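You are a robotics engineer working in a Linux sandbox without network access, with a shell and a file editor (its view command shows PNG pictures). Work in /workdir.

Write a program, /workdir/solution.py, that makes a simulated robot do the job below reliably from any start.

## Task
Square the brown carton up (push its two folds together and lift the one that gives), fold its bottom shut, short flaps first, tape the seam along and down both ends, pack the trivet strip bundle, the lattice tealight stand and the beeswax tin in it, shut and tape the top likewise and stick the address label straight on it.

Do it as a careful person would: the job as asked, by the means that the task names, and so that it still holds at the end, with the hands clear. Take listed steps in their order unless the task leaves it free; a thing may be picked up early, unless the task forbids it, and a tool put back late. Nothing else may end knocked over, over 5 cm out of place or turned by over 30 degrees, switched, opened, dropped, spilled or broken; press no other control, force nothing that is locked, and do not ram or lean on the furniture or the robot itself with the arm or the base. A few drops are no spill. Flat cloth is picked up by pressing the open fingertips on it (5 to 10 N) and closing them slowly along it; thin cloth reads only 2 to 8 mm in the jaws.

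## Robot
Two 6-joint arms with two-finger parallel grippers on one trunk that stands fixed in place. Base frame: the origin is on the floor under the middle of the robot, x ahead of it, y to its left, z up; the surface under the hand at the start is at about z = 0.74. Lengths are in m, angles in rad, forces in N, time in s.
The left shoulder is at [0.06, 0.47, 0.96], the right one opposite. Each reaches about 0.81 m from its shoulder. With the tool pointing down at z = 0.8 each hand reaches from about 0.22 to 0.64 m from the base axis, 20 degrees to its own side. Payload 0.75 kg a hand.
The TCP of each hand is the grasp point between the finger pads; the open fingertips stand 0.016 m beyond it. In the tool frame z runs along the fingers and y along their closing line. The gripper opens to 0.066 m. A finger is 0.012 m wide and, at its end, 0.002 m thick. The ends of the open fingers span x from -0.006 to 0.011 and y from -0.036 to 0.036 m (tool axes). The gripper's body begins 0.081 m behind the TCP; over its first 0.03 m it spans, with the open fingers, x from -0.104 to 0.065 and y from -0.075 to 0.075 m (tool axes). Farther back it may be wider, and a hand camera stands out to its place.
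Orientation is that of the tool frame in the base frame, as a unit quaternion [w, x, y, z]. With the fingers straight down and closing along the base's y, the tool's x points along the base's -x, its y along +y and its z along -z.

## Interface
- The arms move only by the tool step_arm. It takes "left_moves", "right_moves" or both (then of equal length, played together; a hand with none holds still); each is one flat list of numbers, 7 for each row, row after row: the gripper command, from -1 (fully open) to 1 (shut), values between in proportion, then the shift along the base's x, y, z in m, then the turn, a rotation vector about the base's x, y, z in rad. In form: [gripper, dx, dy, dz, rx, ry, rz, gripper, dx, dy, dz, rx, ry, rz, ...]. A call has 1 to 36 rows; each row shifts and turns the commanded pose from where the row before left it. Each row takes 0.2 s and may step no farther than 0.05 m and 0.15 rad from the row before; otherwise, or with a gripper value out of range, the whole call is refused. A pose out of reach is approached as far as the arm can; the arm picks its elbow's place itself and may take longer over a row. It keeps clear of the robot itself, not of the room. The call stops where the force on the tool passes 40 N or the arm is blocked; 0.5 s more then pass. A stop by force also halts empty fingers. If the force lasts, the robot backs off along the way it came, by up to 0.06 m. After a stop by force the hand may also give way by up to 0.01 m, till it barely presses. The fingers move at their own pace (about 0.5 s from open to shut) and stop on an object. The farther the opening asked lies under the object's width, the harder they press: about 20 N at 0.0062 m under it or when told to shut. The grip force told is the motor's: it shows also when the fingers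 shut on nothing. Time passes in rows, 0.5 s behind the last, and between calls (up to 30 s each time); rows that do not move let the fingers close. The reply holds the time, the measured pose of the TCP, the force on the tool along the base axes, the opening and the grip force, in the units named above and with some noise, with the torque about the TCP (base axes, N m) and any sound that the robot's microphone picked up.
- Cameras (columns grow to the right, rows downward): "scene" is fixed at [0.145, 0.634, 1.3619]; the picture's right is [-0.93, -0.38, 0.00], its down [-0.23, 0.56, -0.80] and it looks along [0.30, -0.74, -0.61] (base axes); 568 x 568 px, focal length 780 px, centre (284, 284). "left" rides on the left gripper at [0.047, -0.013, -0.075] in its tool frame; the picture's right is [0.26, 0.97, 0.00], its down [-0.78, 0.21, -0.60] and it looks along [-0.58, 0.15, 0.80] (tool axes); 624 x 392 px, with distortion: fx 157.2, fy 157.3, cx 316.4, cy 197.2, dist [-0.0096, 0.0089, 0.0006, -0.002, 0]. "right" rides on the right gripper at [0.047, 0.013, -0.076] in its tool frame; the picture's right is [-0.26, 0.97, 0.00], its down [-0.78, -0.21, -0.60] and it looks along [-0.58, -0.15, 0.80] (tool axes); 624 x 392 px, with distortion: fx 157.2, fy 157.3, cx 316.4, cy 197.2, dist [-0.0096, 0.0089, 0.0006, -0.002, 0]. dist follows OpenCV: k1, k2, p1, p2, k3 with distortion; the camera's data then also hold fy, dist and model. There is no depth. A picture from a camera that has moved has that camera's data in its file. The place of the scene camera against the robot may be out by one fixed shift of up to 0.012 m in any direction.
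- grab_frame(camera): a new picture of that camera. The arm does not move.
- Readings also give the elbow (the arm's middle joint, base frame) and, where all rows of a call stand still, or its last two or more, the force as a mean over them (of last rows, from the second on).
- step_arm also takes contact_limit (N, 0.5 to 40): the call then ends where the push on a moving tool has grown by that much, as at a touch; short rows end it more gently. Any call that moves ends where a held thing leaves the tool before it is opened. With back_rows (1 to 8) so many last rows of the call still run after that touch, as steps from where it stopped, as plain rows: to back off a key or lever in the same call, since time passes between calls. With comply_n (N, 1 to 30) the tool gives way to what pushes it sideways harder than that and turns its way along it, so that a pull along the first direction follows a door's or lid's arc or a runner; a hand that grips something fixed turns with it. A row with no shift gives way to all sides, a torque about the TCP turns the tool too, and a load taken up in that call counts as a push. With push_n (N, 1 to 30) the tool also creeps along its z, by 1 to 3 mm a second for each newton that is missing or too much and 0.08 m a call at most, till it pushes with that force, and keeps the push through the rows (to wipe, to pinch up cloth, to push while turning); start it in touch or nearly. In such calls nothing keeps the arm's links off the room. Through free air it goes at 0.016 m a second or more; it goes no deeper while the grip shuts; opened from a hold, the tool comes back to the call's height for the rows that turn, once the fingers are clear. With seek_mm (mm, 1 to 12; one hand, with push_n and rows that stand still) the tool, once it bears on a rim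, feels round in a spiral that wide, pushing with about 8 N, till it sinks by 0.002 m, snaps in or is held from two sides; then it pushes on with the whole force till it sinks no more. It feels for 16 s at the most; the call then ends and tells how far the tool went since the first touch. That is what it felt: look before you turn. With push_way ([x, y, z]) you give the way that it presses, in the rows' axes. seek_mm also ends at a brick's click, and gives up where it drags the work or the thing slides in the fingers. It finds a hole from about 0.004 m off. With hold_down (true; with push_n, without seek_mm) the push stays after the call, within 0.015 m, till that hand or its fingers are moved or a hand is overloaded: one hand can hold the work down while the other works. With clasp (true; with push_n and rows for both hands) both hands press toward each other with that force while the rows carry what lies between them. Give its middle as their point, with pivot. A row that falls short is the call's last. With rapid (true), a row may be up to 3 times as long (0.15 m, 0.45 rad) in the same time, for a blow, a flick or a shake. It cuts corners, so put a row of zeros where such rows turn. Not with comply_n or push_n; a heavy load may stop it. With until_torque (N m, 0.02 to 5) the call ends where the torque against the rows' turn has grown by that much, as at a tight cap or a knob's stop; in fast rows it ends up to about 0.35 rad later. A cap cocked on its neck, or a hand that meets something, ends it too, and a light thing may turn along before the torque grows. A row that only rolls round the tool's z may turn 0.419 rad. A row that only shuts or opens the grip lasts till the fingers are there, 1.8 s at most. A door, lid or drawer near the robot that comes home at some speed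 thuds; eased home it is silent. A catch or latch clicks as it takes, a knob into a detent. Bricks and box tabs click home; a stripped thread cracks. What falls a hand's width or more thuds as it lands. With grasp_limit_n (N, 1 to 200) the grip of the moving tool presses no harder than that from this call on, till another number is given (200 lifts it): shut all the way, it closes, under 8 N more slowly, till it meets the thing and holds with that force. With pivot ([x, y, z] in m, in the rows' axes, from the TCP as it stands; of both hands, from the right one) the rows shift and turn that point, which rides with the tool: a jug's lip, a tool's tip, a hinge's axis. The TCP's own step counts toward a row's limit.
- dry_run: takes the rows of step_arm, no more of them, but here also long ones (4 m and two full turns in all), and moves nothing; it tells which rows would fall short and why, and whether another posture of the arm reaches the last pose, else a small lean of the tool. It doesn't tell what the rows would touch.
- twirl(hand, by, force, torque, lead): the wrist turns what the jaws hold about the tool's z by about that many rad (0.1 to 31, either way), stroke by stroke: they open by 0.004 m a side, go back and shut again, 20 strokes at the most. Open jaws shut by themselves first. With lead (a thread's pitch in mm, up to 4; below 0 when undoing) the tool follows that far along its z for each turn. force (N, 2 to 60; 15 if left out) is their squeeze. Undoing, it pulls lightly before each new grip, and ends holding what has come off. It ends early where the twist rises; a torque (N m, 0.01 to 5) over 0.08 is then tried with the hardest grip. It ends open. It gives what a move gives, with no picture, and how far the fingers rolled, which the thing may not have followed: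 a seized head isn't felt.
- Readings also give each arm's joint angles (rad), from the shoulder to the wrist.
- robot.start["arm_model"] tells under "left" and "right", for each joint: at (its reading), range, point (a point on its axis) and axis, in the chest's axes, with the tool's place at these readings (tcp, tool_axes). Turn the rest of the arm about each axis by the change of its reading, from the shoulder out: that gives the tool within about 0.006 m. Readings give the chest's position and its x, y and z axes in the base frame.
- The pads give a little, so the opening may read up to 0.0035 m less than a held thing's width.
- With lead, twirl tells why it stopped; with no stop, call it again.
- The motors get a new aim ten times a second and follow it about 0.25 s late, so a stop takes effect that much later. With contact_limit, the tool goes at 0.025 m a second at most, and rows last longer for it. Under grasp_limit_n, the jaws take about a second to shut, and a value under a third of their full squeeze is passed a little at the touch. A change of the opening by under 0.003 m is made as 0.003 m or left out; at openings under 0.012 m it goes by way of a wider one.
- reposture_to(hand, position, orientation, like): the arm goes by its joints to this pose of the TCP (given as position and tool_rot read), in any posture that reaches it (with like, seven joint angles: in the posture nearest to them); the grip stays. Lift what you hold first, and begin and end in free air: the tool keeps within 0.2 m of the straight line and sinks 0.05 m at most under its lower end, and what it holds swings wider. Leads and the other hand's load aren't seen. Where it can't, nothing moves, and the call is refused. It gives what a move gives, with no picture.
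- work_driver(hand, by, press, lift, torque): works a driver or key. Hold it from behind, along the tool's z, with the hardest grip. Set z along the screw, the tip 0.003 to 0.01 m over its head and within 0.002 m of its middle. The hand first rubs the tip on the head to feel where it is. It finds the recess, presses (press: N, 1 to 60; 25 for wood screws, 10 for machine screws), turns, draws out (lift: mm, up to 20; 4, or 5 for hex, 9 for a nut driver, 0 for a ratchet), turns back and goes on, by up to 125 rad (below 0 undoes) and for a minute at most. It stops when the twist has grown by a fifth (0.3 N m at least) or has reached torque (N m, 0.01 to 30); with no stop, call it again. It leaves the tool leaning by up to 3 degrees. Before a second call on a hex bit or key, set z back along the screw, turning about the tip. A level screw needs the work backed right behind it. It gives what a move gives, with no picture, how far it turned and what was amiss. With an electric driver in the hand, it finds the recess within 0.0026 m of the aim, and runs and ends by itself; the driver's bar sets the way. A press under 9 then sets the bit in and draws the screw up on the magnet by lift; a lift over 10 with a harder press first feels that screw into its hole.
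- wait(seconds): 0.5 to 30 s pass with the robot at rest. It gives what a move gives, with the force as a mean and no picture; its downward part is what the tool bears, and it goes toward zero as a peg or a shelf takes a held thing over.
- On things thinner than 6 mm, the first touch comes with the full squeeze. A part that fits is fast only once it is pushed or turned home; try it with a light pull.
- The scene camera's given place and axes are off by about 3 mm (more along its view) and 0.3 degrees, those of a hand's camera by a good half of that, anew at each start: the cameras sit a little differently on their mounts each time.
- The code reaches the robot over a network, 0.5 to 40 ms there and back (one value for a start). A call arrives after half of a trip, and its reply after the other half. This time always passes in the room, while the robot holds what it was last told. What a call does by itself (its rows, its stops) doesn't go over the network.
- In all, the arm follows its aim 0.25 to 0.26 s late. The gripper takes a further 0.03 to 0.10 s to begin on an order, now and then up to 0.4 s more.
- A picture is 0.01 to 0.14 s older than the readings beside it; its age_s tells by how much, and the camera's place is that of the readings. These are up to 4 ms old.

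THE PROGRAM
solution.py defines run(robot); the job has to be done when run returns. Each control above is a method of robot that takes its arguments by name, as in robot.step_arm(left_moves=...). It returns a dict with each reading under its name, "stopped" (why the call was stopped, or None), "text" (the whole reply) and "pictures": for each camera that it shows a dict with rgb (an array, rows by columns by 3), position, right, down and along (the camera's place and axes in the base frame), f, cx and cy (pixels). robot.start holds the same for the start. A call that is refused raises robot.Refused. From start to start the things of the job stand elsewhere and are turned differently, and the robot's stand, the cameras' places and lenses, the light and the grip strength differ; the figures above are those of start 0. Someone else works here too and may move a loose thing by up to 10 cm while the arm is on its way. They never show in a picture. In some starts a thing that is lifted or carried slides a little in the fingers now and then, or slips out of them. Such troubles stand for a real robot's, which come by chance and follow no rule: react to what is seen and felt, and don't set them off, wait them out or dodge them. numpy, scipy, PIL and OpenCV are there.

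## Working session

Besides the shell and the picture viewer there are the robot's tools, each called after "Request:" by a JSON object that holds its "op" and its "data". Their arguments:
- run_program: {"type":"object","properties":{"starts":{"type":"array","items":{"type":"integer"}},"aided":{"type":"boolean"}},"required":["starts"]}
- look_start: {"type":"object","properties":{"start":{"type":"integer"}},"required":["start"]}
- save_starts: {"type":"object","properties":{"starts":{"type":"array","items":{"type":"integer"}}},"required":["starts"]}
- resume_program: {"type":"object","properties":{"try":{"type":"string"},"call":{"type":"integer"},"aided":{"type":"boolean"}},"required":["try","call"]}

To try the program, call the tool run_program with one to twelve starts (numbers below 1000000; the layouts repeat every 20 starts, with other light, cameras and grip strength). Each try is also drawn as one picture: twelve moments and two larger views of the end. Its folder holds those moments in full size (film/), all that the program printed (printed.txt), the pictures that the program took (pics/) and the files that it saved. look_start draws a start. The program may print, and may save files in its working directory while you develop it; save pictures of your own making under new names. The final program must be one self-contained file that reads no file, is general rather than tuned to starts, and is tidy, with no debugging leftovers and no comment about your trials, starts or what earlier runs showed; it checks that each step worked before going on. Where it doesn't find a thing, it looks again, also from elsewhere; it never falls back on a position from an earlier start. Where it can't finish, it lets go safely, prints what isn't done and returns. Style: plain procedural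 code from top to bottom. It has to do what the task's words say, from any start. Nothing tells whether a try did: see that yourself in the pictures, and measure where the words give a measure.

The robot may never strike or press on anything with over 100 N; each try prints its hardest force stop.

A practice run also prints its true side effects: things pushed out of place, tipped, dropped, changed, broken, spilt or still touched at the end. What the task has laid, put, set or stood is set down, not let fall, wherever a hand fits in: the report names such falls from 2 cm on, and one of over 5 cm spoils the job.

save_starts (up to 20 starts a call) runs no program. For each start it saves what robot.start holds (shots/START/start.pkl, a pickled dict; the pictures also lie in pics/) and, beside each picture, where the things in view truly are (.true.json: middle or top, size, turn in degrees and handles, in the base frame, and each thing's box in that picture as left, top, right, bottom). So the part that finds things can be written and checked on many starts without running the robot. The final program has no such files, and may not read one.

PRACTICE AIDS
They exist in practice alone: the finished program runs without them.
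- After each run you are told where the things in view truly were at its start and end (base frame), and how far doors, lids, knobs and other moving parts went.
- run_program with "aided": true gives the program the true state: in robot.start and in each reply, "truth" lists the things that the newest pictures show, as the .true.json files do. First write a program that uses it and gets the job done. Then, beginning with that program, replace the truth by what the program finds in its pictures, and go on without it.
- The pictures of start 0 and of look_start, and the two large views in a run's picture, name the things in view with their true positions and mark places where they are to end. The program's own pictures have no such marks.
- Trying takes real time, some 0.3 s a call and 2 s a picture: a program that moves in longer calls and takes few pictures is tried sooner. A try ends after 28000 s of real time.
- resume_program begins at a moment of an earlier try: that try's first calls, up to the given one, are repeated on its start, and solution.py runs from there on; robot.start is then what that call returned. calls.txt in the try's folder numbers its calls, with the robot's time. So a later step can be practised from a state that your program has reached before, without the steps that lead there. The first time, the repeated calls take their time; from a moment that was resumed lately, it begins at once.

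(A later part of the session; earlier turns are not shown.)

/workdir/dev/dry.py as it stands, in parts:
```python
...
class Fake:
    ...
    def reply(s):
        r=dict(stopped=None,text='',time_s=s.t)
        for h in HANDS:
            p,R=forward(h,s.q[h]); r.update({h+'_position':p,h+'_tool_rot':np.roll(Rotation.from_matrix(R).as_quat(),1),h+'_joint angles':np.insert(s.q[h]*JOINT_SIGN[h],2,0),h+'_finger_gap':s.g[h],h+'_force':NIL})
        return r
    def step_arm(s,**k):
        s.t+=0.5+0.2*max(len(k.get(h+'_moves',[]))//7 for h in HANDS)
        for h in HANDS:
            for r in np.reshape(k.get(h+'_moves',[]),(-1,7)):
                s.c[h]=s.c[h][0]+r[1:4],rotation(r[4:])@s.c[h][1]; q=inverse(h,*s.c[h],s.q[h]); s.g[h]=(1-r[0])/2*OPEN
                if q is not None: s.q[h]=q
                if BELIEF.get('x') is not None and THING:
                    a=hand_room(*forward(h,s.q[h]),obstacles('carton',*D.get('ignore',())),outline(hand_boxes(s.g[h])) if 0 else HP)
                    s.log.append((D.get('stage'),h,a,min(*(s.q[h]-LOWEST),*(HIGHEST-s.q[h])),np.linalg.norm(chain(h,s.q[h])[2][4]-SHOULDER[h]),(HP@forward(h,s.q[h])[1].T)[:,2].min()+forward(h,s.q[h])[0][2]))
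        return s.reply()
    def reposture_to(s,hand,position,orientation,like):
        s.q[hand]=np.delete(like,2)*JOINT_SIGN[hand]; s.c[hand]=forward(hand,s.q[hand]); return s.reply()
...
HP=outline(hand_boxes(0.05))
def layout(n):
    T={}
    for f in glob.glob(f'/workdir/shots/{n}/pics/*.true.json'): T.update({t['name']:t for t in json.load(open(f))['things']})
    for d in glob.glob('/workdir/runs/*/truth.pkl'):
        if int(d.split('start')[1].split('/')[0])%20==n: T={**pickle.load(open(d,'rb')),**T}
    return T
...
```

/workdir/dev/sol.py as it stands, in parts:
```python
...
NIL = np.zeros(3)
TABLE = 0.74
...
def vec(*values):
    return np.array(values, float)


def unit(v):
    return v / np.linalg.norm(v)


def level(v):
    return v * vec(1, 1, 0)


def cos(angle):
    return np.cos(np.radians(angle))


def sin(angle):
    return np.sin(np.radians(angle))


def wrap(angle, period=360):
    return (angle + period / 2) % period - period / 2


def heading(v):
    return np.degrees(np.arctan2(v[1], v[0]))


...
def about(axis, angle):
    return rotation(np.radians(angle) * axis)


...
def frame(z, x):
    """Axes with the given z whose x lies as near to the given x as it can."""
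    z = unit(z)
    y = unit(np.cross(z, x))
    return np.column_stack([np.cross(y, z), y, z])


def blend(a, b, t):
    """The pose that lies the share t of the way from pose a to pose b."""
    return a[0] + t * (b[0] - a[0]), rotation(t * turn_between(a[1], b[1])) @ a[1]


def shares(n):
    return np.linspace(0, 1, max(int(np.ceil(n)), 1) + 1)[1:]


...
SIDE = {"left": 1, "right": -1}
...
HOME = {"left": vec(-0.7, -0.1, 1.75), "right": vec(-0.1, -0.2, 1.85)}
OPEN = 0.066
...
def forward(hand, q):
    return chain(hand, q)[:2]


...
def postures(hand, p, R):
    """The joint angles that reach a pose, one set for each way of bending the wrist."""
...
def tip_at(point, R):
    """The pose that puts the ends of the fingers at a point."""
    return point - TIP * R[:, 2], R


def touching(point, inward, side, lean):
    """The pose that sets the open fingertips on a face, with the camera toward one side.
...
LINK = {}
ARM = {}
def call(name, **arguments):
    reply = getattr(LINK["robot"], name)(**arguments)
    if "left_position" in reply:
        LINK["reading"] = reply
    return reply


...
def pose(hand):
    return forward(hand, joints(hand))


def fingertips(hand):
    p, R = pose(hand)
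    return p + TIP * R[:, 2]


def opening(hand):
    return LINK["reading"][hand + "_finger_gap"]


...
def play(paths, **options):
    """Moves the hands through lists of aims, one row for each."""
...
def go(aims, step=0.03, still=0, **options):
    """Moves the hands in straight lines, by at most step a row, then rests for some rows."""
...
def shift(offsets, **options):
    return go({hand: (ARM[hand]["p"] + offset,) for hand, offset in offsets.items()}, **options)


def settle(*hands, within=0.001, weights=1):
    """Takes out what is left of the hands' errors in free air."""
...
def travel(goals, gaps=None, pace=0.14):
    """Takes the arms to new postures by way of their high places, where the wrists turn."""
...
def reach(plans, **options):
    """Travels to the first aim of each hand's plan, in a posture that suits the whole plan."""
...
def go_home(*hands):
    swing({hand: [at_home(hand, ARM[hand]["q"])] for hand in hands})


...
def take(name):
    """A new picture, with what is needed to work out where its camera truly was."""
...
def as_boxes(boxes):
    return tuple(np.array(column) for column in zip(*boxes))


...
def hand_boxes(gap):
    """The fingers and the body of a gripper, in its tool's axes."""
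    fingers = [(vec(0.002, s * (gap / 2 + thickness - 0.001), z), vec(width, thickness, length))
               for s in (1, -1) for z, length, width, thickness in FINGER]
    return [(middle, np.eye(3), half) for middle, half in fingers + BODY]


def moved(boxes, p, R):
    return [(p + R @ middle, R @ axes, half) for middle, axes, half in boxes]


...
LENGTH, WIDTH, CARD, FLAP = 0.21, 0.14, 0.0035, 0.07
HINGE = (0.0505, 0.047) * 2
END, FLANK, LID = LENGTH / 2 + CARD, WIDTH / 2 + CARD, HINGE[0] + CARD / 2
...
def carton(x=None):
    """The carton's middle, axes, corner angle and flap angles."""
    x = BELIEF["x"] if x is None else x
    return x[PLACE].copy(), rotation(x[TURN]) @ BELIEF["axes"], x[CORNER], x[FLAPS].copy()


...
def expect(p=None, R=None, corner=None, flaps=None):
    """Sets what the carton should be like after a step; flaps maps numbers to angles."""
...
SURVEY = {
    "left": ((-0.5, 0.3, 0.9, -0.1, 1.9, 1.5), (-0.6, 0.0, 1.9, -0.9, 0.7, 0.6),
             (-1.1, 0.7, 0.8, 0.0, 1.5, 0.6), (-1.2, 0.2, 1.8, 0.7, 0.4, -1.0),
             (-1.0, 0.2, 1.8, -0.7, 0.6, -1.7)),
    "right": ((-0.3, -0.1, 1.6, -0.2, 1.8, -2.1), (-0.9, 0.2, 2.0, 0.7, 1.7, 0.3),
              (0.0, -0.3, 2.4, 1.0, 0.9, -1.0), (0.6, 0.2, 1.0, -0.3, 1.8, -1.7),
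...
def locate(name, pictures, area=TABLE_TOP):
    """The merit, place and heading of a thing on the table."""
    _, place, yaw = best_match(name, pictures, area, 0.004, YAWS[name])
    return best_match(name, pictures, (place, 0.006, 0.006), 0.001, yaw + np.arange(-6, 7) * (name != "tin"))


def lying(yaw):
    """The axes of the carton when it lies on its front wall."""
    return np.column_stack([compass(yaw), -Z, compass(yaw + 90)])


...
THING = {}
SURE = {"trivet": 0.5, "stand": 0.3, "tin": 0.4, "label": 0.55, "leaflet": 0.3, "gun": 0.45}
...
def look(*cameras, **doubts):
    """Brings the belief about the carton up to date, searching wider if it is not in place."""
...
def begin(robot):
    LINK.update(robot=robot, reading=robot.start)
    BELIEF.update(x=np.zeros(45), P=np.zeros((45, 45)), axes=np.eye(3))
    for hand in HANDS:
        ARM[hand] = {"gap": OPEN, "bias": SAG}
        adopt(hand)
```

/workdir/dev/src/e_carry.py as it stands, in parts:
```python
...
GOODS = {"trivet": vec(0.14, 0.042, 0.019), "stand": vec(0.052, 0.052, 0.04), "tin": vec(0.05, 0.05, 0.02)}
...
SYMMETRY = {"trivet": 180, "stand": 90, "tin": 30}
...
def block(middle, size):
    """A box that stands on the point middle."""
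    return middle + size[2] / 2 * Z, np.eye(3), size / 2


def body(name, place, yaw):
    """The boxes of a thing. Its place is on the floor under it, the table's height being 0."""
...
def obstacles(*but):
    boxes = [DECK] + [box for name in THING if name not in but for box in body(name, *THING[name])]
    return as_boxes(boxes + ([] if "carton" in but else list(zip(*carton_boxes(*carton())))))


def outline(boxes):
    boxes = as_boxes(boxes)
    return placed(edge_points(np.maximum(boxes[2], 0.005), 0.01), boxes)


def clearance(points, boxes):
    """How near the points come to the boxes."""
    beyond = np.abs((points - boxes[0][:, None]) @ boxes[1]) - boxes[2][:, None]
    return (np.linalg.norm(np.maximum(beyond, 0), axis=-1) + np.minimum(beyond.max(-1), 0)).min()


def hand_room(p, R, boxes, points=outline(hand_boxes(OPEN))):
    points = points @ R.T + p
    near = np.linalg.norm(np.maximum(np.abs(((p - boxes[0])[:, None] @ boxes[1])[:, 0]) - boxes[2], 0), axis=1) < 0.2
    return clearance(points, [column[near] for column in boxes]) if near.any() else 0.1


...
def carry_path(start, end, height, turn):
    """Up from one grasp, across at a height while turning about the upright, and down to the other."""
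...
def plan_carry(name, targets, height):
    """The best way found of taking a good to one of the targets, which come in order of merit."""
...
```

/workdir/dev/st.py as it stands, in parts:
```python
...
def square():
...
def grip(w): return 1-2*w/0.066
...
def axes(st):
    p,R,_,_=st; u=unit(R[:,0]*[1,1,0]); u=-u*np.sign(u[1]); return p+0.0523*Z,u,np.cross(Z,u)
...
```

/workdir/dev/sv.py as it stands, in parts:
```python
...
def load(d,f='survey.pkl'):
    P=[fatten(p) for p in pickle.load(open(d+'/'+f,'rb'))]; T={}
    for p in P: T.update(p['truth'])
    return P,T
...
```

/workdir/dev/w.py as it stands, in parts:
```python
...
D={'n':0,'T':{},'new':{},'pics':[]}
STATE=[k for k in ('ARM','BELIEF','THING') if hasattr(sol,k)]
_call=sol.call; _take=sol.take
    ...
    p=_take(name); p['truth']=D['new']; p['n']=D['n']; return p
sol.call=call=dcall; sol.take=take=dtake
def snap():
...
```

```bash
cd /workdir
cat >> dev/src/e_carry.py <<'E'
def refind(name, hand):
    """Looks for a thing from where the hand is; tells whether it is still in its place."""
    place, yaw = THING[name]
    pictures = [take(hand)]
    merit, *seen = locate(name, pictures, (place, 0.02, 0.02))
    if merit > SURE[name] and np.linalg.norm(seen[0] - place) < 0.012:
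        THING[name] = seen[0], yaw + wrap(seen[1] - yaw, SYMMETRY.get(name, 360)) * (name != "tin")
        return True
    return False


def search_for(name):
    """Looks for a thing that has been moved, first from above its last place, then everywhere."""
    pictures = []
    for hand, q in sorted(((hand, vec(*q)) for hand in HANDS for q in SURVEY[hand]),
                          key=lambda view: np.linalg.norm(level(forward(*view)[0]) - THING[name][0])):
        travel({hand: q}, {hand: OPEN})
        pictures.append(take(hand))
        go_home(hand)
        merit, *seen = locate(name, pictures, (THING[name][0], 0.16, 0.16))
        if len(pictures) > 2 and merit > SURE[name]:
            THING[name] = tuple(seen)
            return
    raise RuntimeError(f"the {name} is lost")


def carry(name, targets, height):
    """Takes a good to one of the targets; tells whether any of them was within reach."""
    for _ in range(4):
        plan = plan_carry(name, targets, height)
        if not plan:
            return False
        hand, path, target = plan
        before = THING[name]
        reach({hand: [(*path[0], OPEN)] + path})
        if not refind(name, hand):
            search_for(name)
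            continue
        turn = THING[name][1] - before[1]
        start = THING[name][0] + about(Z, turn) @ (path[1][0] - before[0]), about(Z, turn) @ path[1][1]
        path = carry_path(start, path[-1], height, target[1] - THING[name][1])
        if pick_and_put(hand, GOODS[name][1], path):
            THING[name] = target
            return True
        search_for(name)
    raise RuntimeError(f"the {name} could not be carried")


def pick_and_put(hand, width, path):
    """Grips gently, carries, sets down and lets go; tells whether the good came all the way."""
    def holding():
        return abs(opening(hand) - width) < 0.007

    above, (end, R) = path[-2][0], path[-1]
    go({hand: path[0]})
    settle(hand, within=0.002)
    go({hand: path[1]}, step=0.015)
    go({hand: (None, None, width - 0.012)}, still=3, grasp_limit_n=12)
    arrived = holding()
    if arrived:
        try:
            go({hand: path[2]}, step=0.015)
            play({hand: path[3:-1]})
            settle(hand, within=0.002)
            go({hand: (end + 0.008 * Z,)}, step=0.015)
            arrived = holding()
            go({hand: (end - 0.002 * Z,)}, step=0.004, free=False)
        except RuntimeError:
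            if holding():
                raise
            arrived = False
    go({hand: (None, None, min(width + 0.012, OPEN))}, still=1, grasp_limit_n=200)
    shift({hand: (above[2] if arrived else max(path[0][0][2], ARM[hand]["p"][2])) * Z - ARM[hand]["p"][2] * Z})
    go_home(hand)
    return arrived


def table_places(name, busy, wish):
    """Free places for a good among the other things, the nearest to the wished one first."""
    others = obstacles(name)
    leftmost = max(middle[1] + 0.02 for middle in (obstacles("carton")[0][1:]))
    shape = outline(body(name, NIL, 0))
    found = []
    for x, y in itertools.product(np.arange(0.26, 0.61, 0.02), np.arange(leftmost, -0.3, -0.02)):
        for yaw in {"trivet": (0, 45, 90, 135), "stand": (0, 45), "tin": (0,)}[name]:
            points = shape @ about(Z, yaw).T + vec(x, y, 0)
            on_table = points[:, 0].min() > 0.225 and points[:, 1].max() < leftmost + 0.035
            if on_table and clearance(points, others) > 0.022 and clearance(points, busy) > 0.012:
                found.append((np.linalg.norm(vec(x, y, 0) - wish), (vec(x, y, 0), yaw)))
    return [target for _, target in sorted(found, key=lambda f: f[0])][:60]


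def make_room(busy):
    """Moves those goods aside that lie where the carton and the hands will be."""
    for _ in range(2 * len(GOODS)):
        in_the_way = [name for name in GOODS if clearance(outline(body(name, *THING[name])), busy) < 0.006]
        if not any(carry(name, table_places(name, busy, THING[name][0]), 0.87) for name in in_the_way):
            break
    if in_the_way:
        raise RuntimeError(f"there is no room to put the {in_the_way[0]} aside")


E
cat > dev/src/f_carton.py <<'E'
# ---------------------------------------------------------------- erecting the carton

SITE = {}
ON_FLAPS = TABLE + HINGE[0] + FLAP
ON_BOTTOM = TABLE + LID
CLASP_GAP = 0.052


def outward(R, hand):
    """The direction out of that end of the carton which is nearer to a hand."""
    return R[:, 0] * np.sign(R[1, 0]) * SIDE[hand]


def fold_tool(R, hand):
    return frame(-cos(38) * Z - sin(38) * outward(R, hand), -X)


def clasp_aim(hand, p, R, grip, back=0.0, force=0.0):
    """Open fingertips on an end wall. The grip is (place, camera's side, lean) in the carton's axes."""
    out = outward(R, hand)
    point = p + R @ grip[0] + (END + back) * out
    return *touching(point, -out, R @ grip[1], grip[2]), CLASP_GAP, -force * out


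def roll_path(p, R, end, yaw, roll, grips):
    """The carton's poses, each with its grip, as it is lifted, rolled over and set down."""
    turn = wrap(yaw - heading(R[:, 0]), 180)
    path = [(p, R, grips(0))]
    for t in [0, *shares(abs(roll) / 6)]:
        path.append((level(p + t * (end - p)) + 0.905 * Z, about(Z, t * turn) @ R @ about(X, t * roll), grips(t)))
    return path + [(end, *path[-1][1:])]


def stand_path(p, R, corner, spot):
    """From lying on its front wall to standing on its top flaps."""
    middle = level(p + 0.03 / np.tan(np.radians(corner)) * R[:, 0]) + (TABLE + FLANK) * Z
    return roll_path(middle, lying(heading(R[:, 0])), spot + ON_FLAPS * Z, 90, -90, lambda t: (-0.03 * Y, Z, 0))


def flip_path(p, R, spot):
    """From standing on its top flaps to standing on its bottom, rolling away from the robot."""
    way = np.sign(R[1, 0])
    camera = about(X, 15 * way) @ -Z
    return roll_path(p, R, spot + ON_BOTTOM * Z, 90, -180 * way, lambda t: (0.018 * Z, camera, 11 * cos(180 * t)))


def plan_site():
    """Chooses where to open and to work the carton; gives the boxes that must then be free."""
    p, R, _, _ = carton()
    flat_axes = lying(90 * np.sign(R[1, 0]))
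    fixed = obstacles("carton", *GOODS)

    def clasps(*steps):
        return [(hand, *clasp_aim(hand, *step, back)[:2]) for step in steps for hand in HANDS for back in (0, 0.035)]

    def opening_poses(place):
        tube = place - WIDTH / 2 * flat_axes[:, 0]
        return clasps(stand_path(tube, flat_axes, 90, place)[0]) + [
            (hand, *tip_at(place + TABLE * Z + far * outward(flat_axes, hand), fold_tool(flat_axes, hand)))
            for hand in HANDS for far in (0.175, 0.195)]

    def working_poses(place):
        flip = flip_path(place + ON_FLAPS * Z, frame(-Z, Y), place)
        return clasps(flip[0], flip[-1])

    def best(poses, places):
        return max(places, key=lambda place: min(0.012, *(
            hand_room(a, A, fixed) if postures(hand, a, A) else -1 for hand, a, A in poses(place))))

    SITE["spot"] = spot = best(working_poses, [vec(0.32, y, 0) for y in np.arange(-0.17, -0.04, 0.01)])
    SITE["flat"] = flat = best(opening_poses, [vec(x, y, 0) for y in np.arange(-0.28, 0, 0.01) for x in (0.32, 0.31)])
    busy = [box for _, *aim in opening_poses(flat) + working_poses(spot) for box in moved(hand_boxes(CLASP_GAP), *aim)]
    for yaw in range(0, 180, 20):
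        busy += moved([block(NIL, vec(2 * END + 0.03, 2 * FLANK + 0.02, 0.1))], spot + TABLE * Z, about(Z, yaw))
    for t in np.linspace(0, 1, 5):
        busy += moved([block(NIL, vec(0.36, 0.01, 0.25) @ np.eye(3)[[0, 2, 1]])],
                      *blend((level(p) + TABLE * Z, about(Z, heading(R[:, 0]))),
                             (flat + TABLE * Z, about(Z, heading(flat_axes[:, 0]))), t))
    return as_boxes(busy)


def drag():
    """Slides the flat carton under the open fingertips to where it is to be opened."""
    for attempt in range(5):
        p, R, _, _ = carton()
        turn = wrap(90 - heading(R[:, 0]), 180)
        if np.abs(level(p) - SITE["flat"]).max() < 0.01 and abs(turn) < 4:
            return
        away = np.cross(outward(R, "left"), Z)
        spot = np.clip(0.3 - p[0], 0, 0.04) * away + 0.01 * R[:, 0]
        path = [touching(level(p + t * (SITE["flat"] - p)) + about(Z, t * turn) @ spot + (TABLE + 0.012) * Z,
                         -Z, -about(Z, t * turn) @ away, 0) for t in np.linspace(0, 1, 15)]
        if attempt == 0:
            reach({"right": [(path[0][0] + 0.15 * Z, path[0][1], OPEN)] + path})
            look("right", slide=0.003)
            if np.linalg.norm(carton()[0] - p) > 0.01:
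                continue
        go({"right": (path[0][0] + 0.015 * Z, path[0][1])})
        go({"right": (*path[0], None, -9 * Z)}, step=0.006, free=False)
        play({"right": [(*aim, None, -9 * Z) for aim in path]}, free=False)
        went = level(pose("right")[0] - path[-1][0])
        go({"right": (ARM["right"]["p"] + 0.01 * Z,)}, step=0.006, free=False)
        shift({"right": 0.15 * Z})
        expect(SITE["flat"] + went + p[2] * Z, about(Z, turn) @ R)
        look("right", slide=0.012, yaw=5)
    raise RuntimeError("the flat carton would not slide into place")


def open_folds(height):
    """Pushes the two folds together, lifts the one that gives and bends it well past square."""
    p, R, _, _ = carton()
    u = unit(level(R[:, 0]))
    anchor, lifter = HANDS if u[1] < 0 else HANDS[::-1]
    tools = {hand: fold_tool(R, hand) for hand in HANDS}

    def beside(back, z):
        return {hand: (*tip_at(level(carton()[0]) + (0.175 + back) * outward(carton()[1], hand) + z * Z, tools[hand]), 0)
                for hand in HANDS}

    reach({hand: [(*beside(0.04, TABLE + 0.13)[hand][:2], OPEN), beside(0, TABLE)[hand]] for hand in HANDS})
    look(slide=0.002, yaw=0.5)
    go(beside(0.018, TABLE + 0.012))
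    go(beside(0.015, TABLE - 0.008), step=0.005, free=False)
    touch = {hand: fingertips(hand)[2] for hand in HANDS}
    ends = {anchor: beside(0.004, touch[anchor] + 0.001)[anchor][0], lifter: beside(0.004, touch[lifter] + height)[lifter][0]}
    go({hand: (ends[hand] + 0.011 * outward(R, hand) + 0.001 * Z,) for hand in HANDS})
    go({hand: (ends[hand],) for hand in HANDS}, step=0.005)
    settle(*HANDS, within=0.0007, weights=vec(0.3, 0.3, 1))
    ends = {anchor: ends[anchor] + 0.003 * u - 0.001 * Z, lifter: ends[lifter] - 0.005 * u}
    for force, lift in ((2, 0), (10, 0), (14, 0.012)):
        go({anchor: (ends[anchor], None, None, force * u), lifter: (ends[lifter] + lift * Z, None, None, -force * u)},
           step=0.004, still=2 * (lift > 0))
        print('   fold',force,[(h,((fingertips(h)[2]-touch[h])*1000).round(1),((pose(h)[0]-ARM[h]['p'])@u*1000).round(1)) for h in HANDS])
    base, start = pose(anchor)[0], pose(lifter)[0]

    def arc(angle):
        return start + WIDTH * ((cos(angle) - cos(7)) * u + (sin(angle) - sin(7)) * Z)

    for angle, force in ((12, 10), (20, 7), (35, 5), (50, 4), (65, 3), (80, 3)):
        push = force * unit(arc(angle) - base)
        go({anchor: (base, None, None, push - 4 * Z), lifter: (arc(angle), None, None, -push)}, step=0.008)
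        print('   arc',angle,[(h,((pose(h)[0]-ARM[h]['p'])*1000).round(0)) for h in HANDS])
    go({lifter: (arc(88), None, None, -u - 3 * Z)}, step=0.008)
    go({anchor: (base - 0.03 * u + 0.03 * Z,)})
    go({anchor: (base - 0.12 * u + 0.2 * Z, None, OPEN)})
    play({lifter: [(arc(angle), None, None, -u - 3 * Z) for angle in np.arange(90, 136, 3)]})
    call("wait", seconds=3)
    play({lifter: [(arc(angle) + 0.015 * Z,) for angle in np.arange(130, 74, -5)]}, free=False)
    go({lifter: (ARM[lifter]["p"] + 0.06 * u + 0.08 * Z, None, OPEN)}, step=0.02)
    expect(level(p) - WIDTH / 2 * (1 - cos(83)) * u + (TABLE + CARD + WIDTH / 2 * sin(83)) * Z, corner=83)
    look(slide=0.01, yaw=3, corner=5, rise=0.001, flaps=dict.fromkeys(range(8), 1))


def roll_over(plan):
    """Clasps the carton by its ends and takes it along the path that plan() gives."""
    def aims(step, back=0.0, force=0.0, up=0.0):
        return {hand: clasp_aim(hand, step[0] + up * Z, *step[1:], back + felt[hand], force) for hand in HANDS}

    felt = dict.fromkeys(HANDS, 0)
    path = plan()
    reach({hand: [(*aims(path[0], 0.07, up=0.1)[hand][:2], OPEN)] + [aims(step)[hand] for step in path] for hand in HANDS})
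    go({hand: (*aim[:2], OPEN) for hand, aim in aims(path[0], 0.07, up=0.03).items()})
    look(slide=0.002, yaw=0.5, corner=0.5)
    path = plan()
    go(aims(path[0], 0.025))
    settle(*HANDS, within=0.002)
    go(aims(path[0], -0.008), step=0.006, free=False)
    felt = {hand: (pose(hand)[0] - ARM[hand]["p"]) @ outward(path[0][1], hand) - 0.008 for hand in HANDS}
    print('   felt',felt)
    go(aims(path[0], force=7))
    go(aims(path[1], force=7), step=0.015)
    play({hand: [aims(step, force=7)[hand] for step in path[2:-1]] for hand in HANDS})
    print('   held',[(h,((pose(h)[0]-ARM[h]['p'])*1000).round(0)) for h in HANDS])
    go(aims(path[-1], force=7, up=0.015), step=0.015)
    go(aims(path[-1], force=7, up=-0.003), step=0.005)
    go(aims(path[-1], 0.03), step=0.01, free=False)
    go({hand: (*aim[:2], OPEN) for hand, aim in aims(path[-1], 0.08, up=0.1).items()})
    expect(*path[-1][:2])


def stand_up():
    roll_over(lambda: stand_path(*carton()[:3], SITE["spot"]))
    look(slide=0.008, yaw=3, corner=5, rise=0.001, flaps=dict.fromkeys(range(8), 1.5))


E
python3 - <<'E'
s=open('/workdir/dev/dry.py').read()
a=s.index('def layout'); b=s.index('    sol.take=')
s=s[:a]+'''L=pickle.load(open('/workdir/dev/layouts.pkl','rb'))
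def setup(n):
    D['dry']=1; sol.SAG=np.zeros(6); sol.FRICTION=np.zeros(6); sol.STIFFNESS=vec(80,160,160,50,80,20)*1e4; r=Fake(n); THING.clear(); begin(r)
    travel({h:vec(*HOME[h],0,1.5,0) for h in HANDS}); THING.update(L[n][0]); expect(*L[n][1:],2); sol.print=lambda *a,**k:0
'''+s[b:]
s=s.replace("s.g[h]=(1-r[0])/2*OPEN","s.g[h]=(1-r[0])/2*OPEN+0.012*(k.get('grasp_limit_n',s.lim)<100)").replace("s.t=0;","s.t=0; s.lim=200;").replace("        return s.reply()\n    def reposture_to","        s.lim=k.get('grasp_limit_n',s.lim); return s.reply()\n    def reposture_to")
s+='''def stages(n,steps):
    r=setup(n); o='%2d'%n; t=time.time()
    for name,f in steps:
        r.log=[]
        try: x=f()
        except Exception as e: o+=' %s FAIL %s %s'%(name,e,[(t.name,t.lineno) for t in traceback.extract_tb(e.__traceback__)][2:4]); break
        if r.log: v=np.array([l[2:] for l in r.log]); o+=' |%s room %.0f%s lim %.2f r %.2f'%(name,v[:,0].min()*1000,r.log[v[:,0].argmin()][1][0],v[:,1].min(),v[:,2].max())
        if isinstance(x,str): o+=' '+x
    print(o,'(%.0fs)'%(time.time()-t))
'''
open('/workdir/dev/dry.py','w').write(s)
s=open('/workdir/dev/w.py').read()
s=s.replace("('ARM','BELIEF','THING')","('ARM','BELIEF','THING','SITE','GUN')")
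open('/workdir/dev/w.py','w').write(s)
E
dev/build; cat > /tmp/d1.py <<'E'
import sys; sys.path.insert(0,'/workdir/dev')
from dry import *
def room():
    b=plan_site(); old=dict(THING); make_room(b); r=LINK['robot']; r.log=[]
    return 'spot %.2f flat %.2f %.2f '%(SITE['spot'][1],*SITE['flat'][:2])+' '.join('%s(%.2f %.2f)'%(n[:3],*THING[n][0][:2]) for n in GOODS if np.linalg.norm(old[n][0]-THING[n][0])>0.001)
for n in map(int,sys.argv[1:]) if sys.argv[1:] else range(20): stages(n,[('room',room),('drag',drag),('open',lambda:open_folds(0.0065)),('stand',stand_up)])
E
python3 /tmp/d1.py
```

```text
 0 room FAIL there is no room to put the tin aside [('make_room', 1060)] (1s)
 1 spot -0.15 flat 0.31 -0.24 tri(0.40 0.14) sta(0.42 0.02) |drag room 55r lim 0.65 r 0.41 |open room 8r lim 0.35 r 0.48 |stand room 17r lim 0.06 r 0.43 (1s)
 2 spot -0.17 flat 0.32 -0.23 tin(0.38 0.09) |drag room 83r lim 0.65 r 0.44 |open room 8r lim 0.36 r 0.47 |stand room 13l lim 0.05 r 0.45 (1s)
 3 spot -0.17 flat 0.32 -0.28  |drag room 83r lim 0.64 r 0.45 |open room 16l lim 0.25 r 0.52 |stand room 19l lim -0.00 r 0.47 (1s)
 4 spot -0.17 flat 0.32 -0.28 tri(0.44 -0.03) sta(0.56 -0.19) tin(0.38 0.11) |drag room 83r lim 0.08 r 0.41 |open room 35l lim 0.25 r 0.52 |stand room 37l lim -0.01 r 0.47 (2s)
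 5 room FAIL there is no room to put the tin aside [('make_room', 1060)] (2s)
 6 spot -0.16 flat 0.32 -0.18 tri(0.38 0.13) tin(0.46 0.05) |drag room 83r lim 0.63 r 0.45 |open room 16l lim 0.45 r 0.43 |stand room 22l lim 0.07 r 0.44 (1s)
 7 spot -0.05 flat 0.32 -0.08 tri(0.58 -0.17) tin(0.60 -0.29) |drag room 83r lim 0.53 r 0.49 |open room 6l lim 0.58 r 0.49 |stand room -3l lim 0.24 r 0.43 (1s)
 8 spot -0.17 flat 0.32 -0.28 tri(0.42 -0.01) sta(0.52 -0.19) tin(0.38 0.11) |drag room 62r lim 0.36 r 0.41 |open room 15l lim 0.25 r 0.52 |stand room 19l lim -0.01 r 0.47 (1s)
 9 room FAIL there is no room to put the trivet aside [('make_room', 1060)] (1s)
10 spot -0.10 flat 0.31 -0.11 sta(0.54 -0.29) |drag room 73r lim 0.23 r 0.58 |open room 8r lim 0.23 r 0.57 |stand room 10r lim 0.08 r 0.44 (1s)
11 spot -0.17 flat 0.32 -0.24 tri(0.38 0.07) tin(0.50 -0.09) |drag room 83r lim 0.72 r 0.41 |open room 8r lim 0.34 r 0.48 |stand room 22l lim 0.05 r 0.45 (1s)
12 room FAIL there is no room to put the stand aside [('make_room', 1060)] (1s)
13 room FAIL there is no room to put the trivet aside [('make_room', 1060)] (1s)
14 spot -0.12 flat 0.31 -0.20 tri(0.38 0.12) sta(0.54 -0.07) tin(0.56 -0.23) |drag room 73r lim 0.27 r 0.41 |open room 8r lim 0.43 r 0.44 |stand room 20r lim 0.12 r 0.43 (1s)
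15 spot -0.17 flat 0.32 -0.28 sta(0.42 0.13) |drag room 83r lim 0.65 r 0.43 |open room 31r lim 0.25 r 0.51 |stand room 32l lim -0.01 r 0.47 (1s)
16 room FAIL there is no room to put the trivet aside [('make_room', 1060)] (1s)
17 room FAIL there is no room to put the tin aside [('make_room', 1060)] (1s)
18 spot -0.17 flat 0.32 -0.28 tri(0.38 0.13) |drag room 83r lim 0.65 r 0.41 |open room 31l lim 0.25 r 0.52 |stand room 29l lim -0.00 r 0.47 (1s)
19 spot -0.17 flat 0.32 -0.26  |drag room 83r lim 0.65 r 0.42 |open room 7r lim 0.30 r 0.50 |stand room 24l lim 0.03 r 0.45 (1s)
```

```bash
cd /workdir; python3 - <<'E'
s=open('/workdir/dev/src/f_carton.py').read()
a=s.index('def roll_path'); b=s.index('def drag')
s=s[:a]+'''def away(R):
    """The level direction across the carton, away from the robot."""
    return unit(np.cross(outward(R, "left"), Z))


def roll_path(p, R, rising, end, offset, camera, lean=0):
    """The carton's poses, each with its grip, as it is lifted, rolled a quarter and set down."""
    turn = wrap(90 - heading(R[:, 0]), 180)
    path = [(p, R, (offset @ R, camera @ R, 0))]
    for t in np.linspace(0, 1, 16):
        axes = about(Z, t * turn) @ about(np.cross(rising, Z), 90 * t) @ R
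        path.append((level(p + t * (end - p)) + 0.9 * Z, axes, (offset @ R, camera @ R, t * lean)))
    return path + [(end, *path[-1][1:])]


def onto_flaps(p, R, corner, spot):
    middle = level(p + 0.04 / np.tan(np.radians(corner)) * R[:, 0]) + (TABLE + FLANK) * Z
    return roll_path(middle, R, -R[:, 2], spot + ON_FLAPS * Z, 0.04 * Z, R[:, 2])


def onto_side(p, R, _, spot):
    return roll_path(p, R, away(R), spot + (TABLE + FLANK) * Z, 0.04 * away(R), -Z)


def onto_bottom(p, R, _, spot):
    return roll_path(p, R, R[:, 2], spot + ON_BOTTOM * Z, 0.04 * Z + 0.028 * R[:, 2], -R[:, 2], -12)


def plan_site():
    """Chooses where to open and to work the carton; gives the boxes that must then be free."""
    p, R, _, _ = carton()
    axes = lying(90 * np.sign(R[1, 0]))
    fixed = obstacles("carton", *GOODS)

    def clasps(*steps):
        return [(hand, *clasp_aim(hand, *step, back)[:2])
                for step in steps for hand in HANDS for back in (0, 0.025)]

    def opening_poses(place):
        return clasps(onto_flaps(place - WIDTH / 2 * axes[:, 0], axes, 90, place)[0]) + [
            (hand, *tip_at(place + TABLE * Z + far * outward(axes, hand), fold_tool(axes, hand)))
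            for hand in HANDS for far in (0.175, 0.195)]

    def working_poses(place):
        first = onto_side(place + ON_FLAPS * Z, frame(-Z, Y), 90, place)
        second = onto_bottom(*first[-1][:2], 90, place)
        return clasps(first[0], first[-1], second[0], second[-1])

    def best(poses, ys):
        def room(place):
            return min(0.01, *(hand_room(*aim, fixed) if postures(hand, *aim) else -1 for hand, *aim in poses(place)))

        return max((vec(x, y, 0) for y in ys for x in (0.32, 0.31)), key=room)

    SITE["spot"] = spot = best(working_poses, np.arange(-0.17, -0.08, 0.01))
    SITE["flat"] = flat = best(opening_poses, np.arange(-0.27, 0, 0.01))
    busy = [box for _, *aim in opening_poses(flat) + working_poses(spot)
            for box in moved(hand_boxes(CLASP_GAP), *aim)]
    for yaw in range(0, 180, 20):
        busy += moved([block(NIL, vec(2 * END + 0.02, 2 * FLANK + 0.01, 0.1))], spot + TABLE * Z, about(Z, yaw))
    busy.append(block(spot + TABLE * Z, vec(2 * (HINGE[0] + FLAP) + 0.01, 2 * END + 0.01, 0.1)))
    for t in (0.25, 0.5, 0.75, 1):
        busy += moved([block(NIL, vec(LENGTH + WIDTH, 2 * (HINGE[0] + FLAP), 0.01))],
                      *blend((level(p) + TABLE * Z, about(Z, heading(R[:, 0]))),
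                             (flat + TABLE * Z, about(Z, heading(axes[:, 0]))), t))
    return as_boxes(busy)


'''+s[b:]
s=s.replace("CLASP_GAP = 0.052","CLASP_GAP = 0.044")
s=s.replace('''        away = np.cross(outward(R, "left"), Z)
        spot = np.clip(0.3 - p[0], 0, 0.04) * away + 0.01 * R[:, 0]''','''        spot = np.clip(0.3 - p[0], 0, 0.04) * away(R) + 0.01 * R[:, 0]''').replace("-Z, -about(Z, t * turn) @ away, 0)","-Z, -about(Z, t * turn) @ away(R), 0)")
s=s.replace('''def roll_over(plan):
    """Clasps the carton by its ends and takes it along the path that plan() gives."""''','''def roll_over(plan):
    """Clasps the carton by its ends and takes it along the path that a plan gives."""''')
s=s.replace("path = plan()","path = plan(*carton()[:3], SITE[\"spot\"])")
a=s.index('    expect(*path[-1][:2])')
s=s[:a]+'''    expect(*path[-1][:2])
    look(slide=0.008, yaw=3, corner=4, rise=0.001, flaps=dict.fromkeys(range(8), 1.5))


'''
open('/workdir/dev/src/f_carton.py','w').write(s)
s=open('/workdir/dev/src/e_carry.py').read()
s=s.replace("clearance(points, others) > 0.022","clearance(points, others) > 0.015")
open('/workdir/dev/src/e_carry.py','w').write(s)
s=open('/tmp/d1.py').read()
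s=s.replace("('stand',stand_up)","('stand',lambda:roll_over(onto_flaps)),('flip',lambda:(expect(R=about(Z,180)@carton()[1],corner=90,flaps=dict.fromkeys(range(4,8),90)),roll_over(onto_side),roll_over(onto_bottom)))")
open('/tmp/d1.py','w').write(s)
E
dev/build; python3 /tmp/d1.py
```

```text
 0 spot -0.17 flat 0.31 -0.22 sta(0.42 0.03) |drag room 71r lim 0.63 r 0.45 |open room 6l lim 0.39 r 0.46 |stand room 15l lim 0.05 r 0.45 |flip room 14l lim 0.05 r 0.45 (1s)
 1 spot -0.17 flat 0.32 -0.24 sta(0.42 0.04) |drag room 46r lim 0.65 r 0.41 |open room 8r lim 0.34 r 0.48 |stand room 15l lim 0.04 r 0.45 |flip room 7l lim 0.05 r 0.45 (1s)
 2 spot -0.17 flat 0.31 -0.24  |drag room 73r lim 0.65 r 0.44 |open room 2l lim 0.35 r 0.48 |stand room 19l lim 0.04 r 0.45 |flip room 10l lim 0.05 r 0.45 (1s)
 3 spot -0.17 flat 0.32 -0.27  |drag room 83r lim 0.64 r 0.45 |open room 14l lim 0.28 r 0.51 |stand room 26l lim -0.00 r 0.46 |flip room 7l lim 0.05 r 0.45 (1s)
 4 spot -0.17 flat 0.32 -0.27 tri(0.48 -0.05) |drag room 83r lim 0.67 r 0.41 |open room 43l lim 0.28 r 0.51 |stand room 38l lim -0.01 r 0.46 |flip room 16l lim 0.05 r 0.45 (2s)
 5 spot -0.17 flat 0.31 -0.25  |drag room 61r lim 0.65 r 0.41 |open room 8r lim 0.33 r 0.48 |stand room 19l lim 0.03 r 0.45 |flip room 14l lim 0.05 r 0.45 (1s)
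 6 spot -0.17 flat 0.31 -0.19 tin(0.42 0.03) |drag room 73r lim 0.63 r 0.45 |open room 7l lim 0.44 r 0.43 |stand room 20l lim 0.05 r 0.45 |flip room 3l lim 0.05 r 0.45 (1s)
 7 spot -0.09 flat 0.32 -0.08 tri(0.58 -0.17) tin(0.60 -0.29) |drag room 83r lim 0.53 r 0.49 |open room 6l lim 0.58 r 0.49 |stand room -4l lim 0.18 r 0.43 |flip room -4l lim 0.18 r 0.43 (2s)
 8 spot -0.17 flat 0.32 -0.27 tri(0.44 -0.01) |drag room 62r lim 0.79 r 0.41 |open room 3l lim 0.28 r 0.51 |stand room 19l lim -0.01 r 0.46 |flip room 8l lim 0.05 r 0.45 (1s)
 9 spot -0.17 flat 0.32 -0.23 tin(0.38 0.06) |drag room 83r lim 0.65 r 0.44 |open room 8r lim 0.36 r 0.47 |stand room 21l lim 0.05 r 0.45 |flip room 2l lim 0.05 r 0.45 (1s)
10 spot -0.12 flat 0.32 -0.12 sta(0.60 0.15) |drag room 83r lim 0.23 r 0.58 |open room 8r lim 0.13 r 0.58 |stand room 11r lim 0.05 r 0.45 |flip room 2l lim 0.13 r 0.43 (1s)
11 spot -0.17 flat 0.32 -0.25 tri(0.42 0.05) tin(0.50 -0.09) |drag room 83r lim 0.72 r 0.41 |open room 8r lim 0.32 r 0.49 |stand room 26l lim 0.03 r 0.45 |flip room 20l lim 0.05 r 0.45 (2s)
12 spot -0.17 flat 0.32 -0.01 tri(0.60 0.22) sta(0.56 0.10) tin(0.50 -0.28) |drag room 83r lim 0.36 r 0.55 |open room -1l lim 0.58 r 0.54 |stand room 0r lim 0.05 r 0.45 |flip room -4r lim 0.05 r 0.45 (2s)
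13 room FAIL there is no room to put the trivet aside [('make_room', 1060)] (0s)
14 spot -0.09 flat 0.31 -0.21 tin(0.26 0.10) |drag room 73r lim 0.65 r 0.41 |open room 7l lim 0.41 r 0.45 |stand room 15r lim 0.09 r 0.43 |flip room 5l lim 0.18 r 0.43 (1s)
15 spot -0.17 flat 0.32 -0.27 sta(0.42 0.07) |drag room 83r lim 0.65 r 0.43 |open room 28r lim 0.28 r 0.51 |stand room 15l lim -0.01 r 0.46 |flip room 18l lim 0.05 r 0.45 (1s)
16 room FAIL there is no room to put the tin aside [('make_room', 1060)] (1s)
17 room FAIL there is no room to put the trivet aside [('make_room', 1060)] (1s)
18 spot -0.17 flat 0.32 -0.27  |drag room 83r lim 0.65 r 0.41 |open room 17l lim 0.28 r 0.51 |stand room 25l lim -0.01 r 0.46 |flip room 20l lim 0.05 r 0.45 (1s)
19 spot -0.17 flat 0.31 -0.27  |drag room 73r lim 0.65 r 0.42 |open room 7r lim 0.29 r 0.50 |stand room 23l lim -0.01 r 0.45 |flip room 7l lim 0.05 r 0.45 (1s)
```

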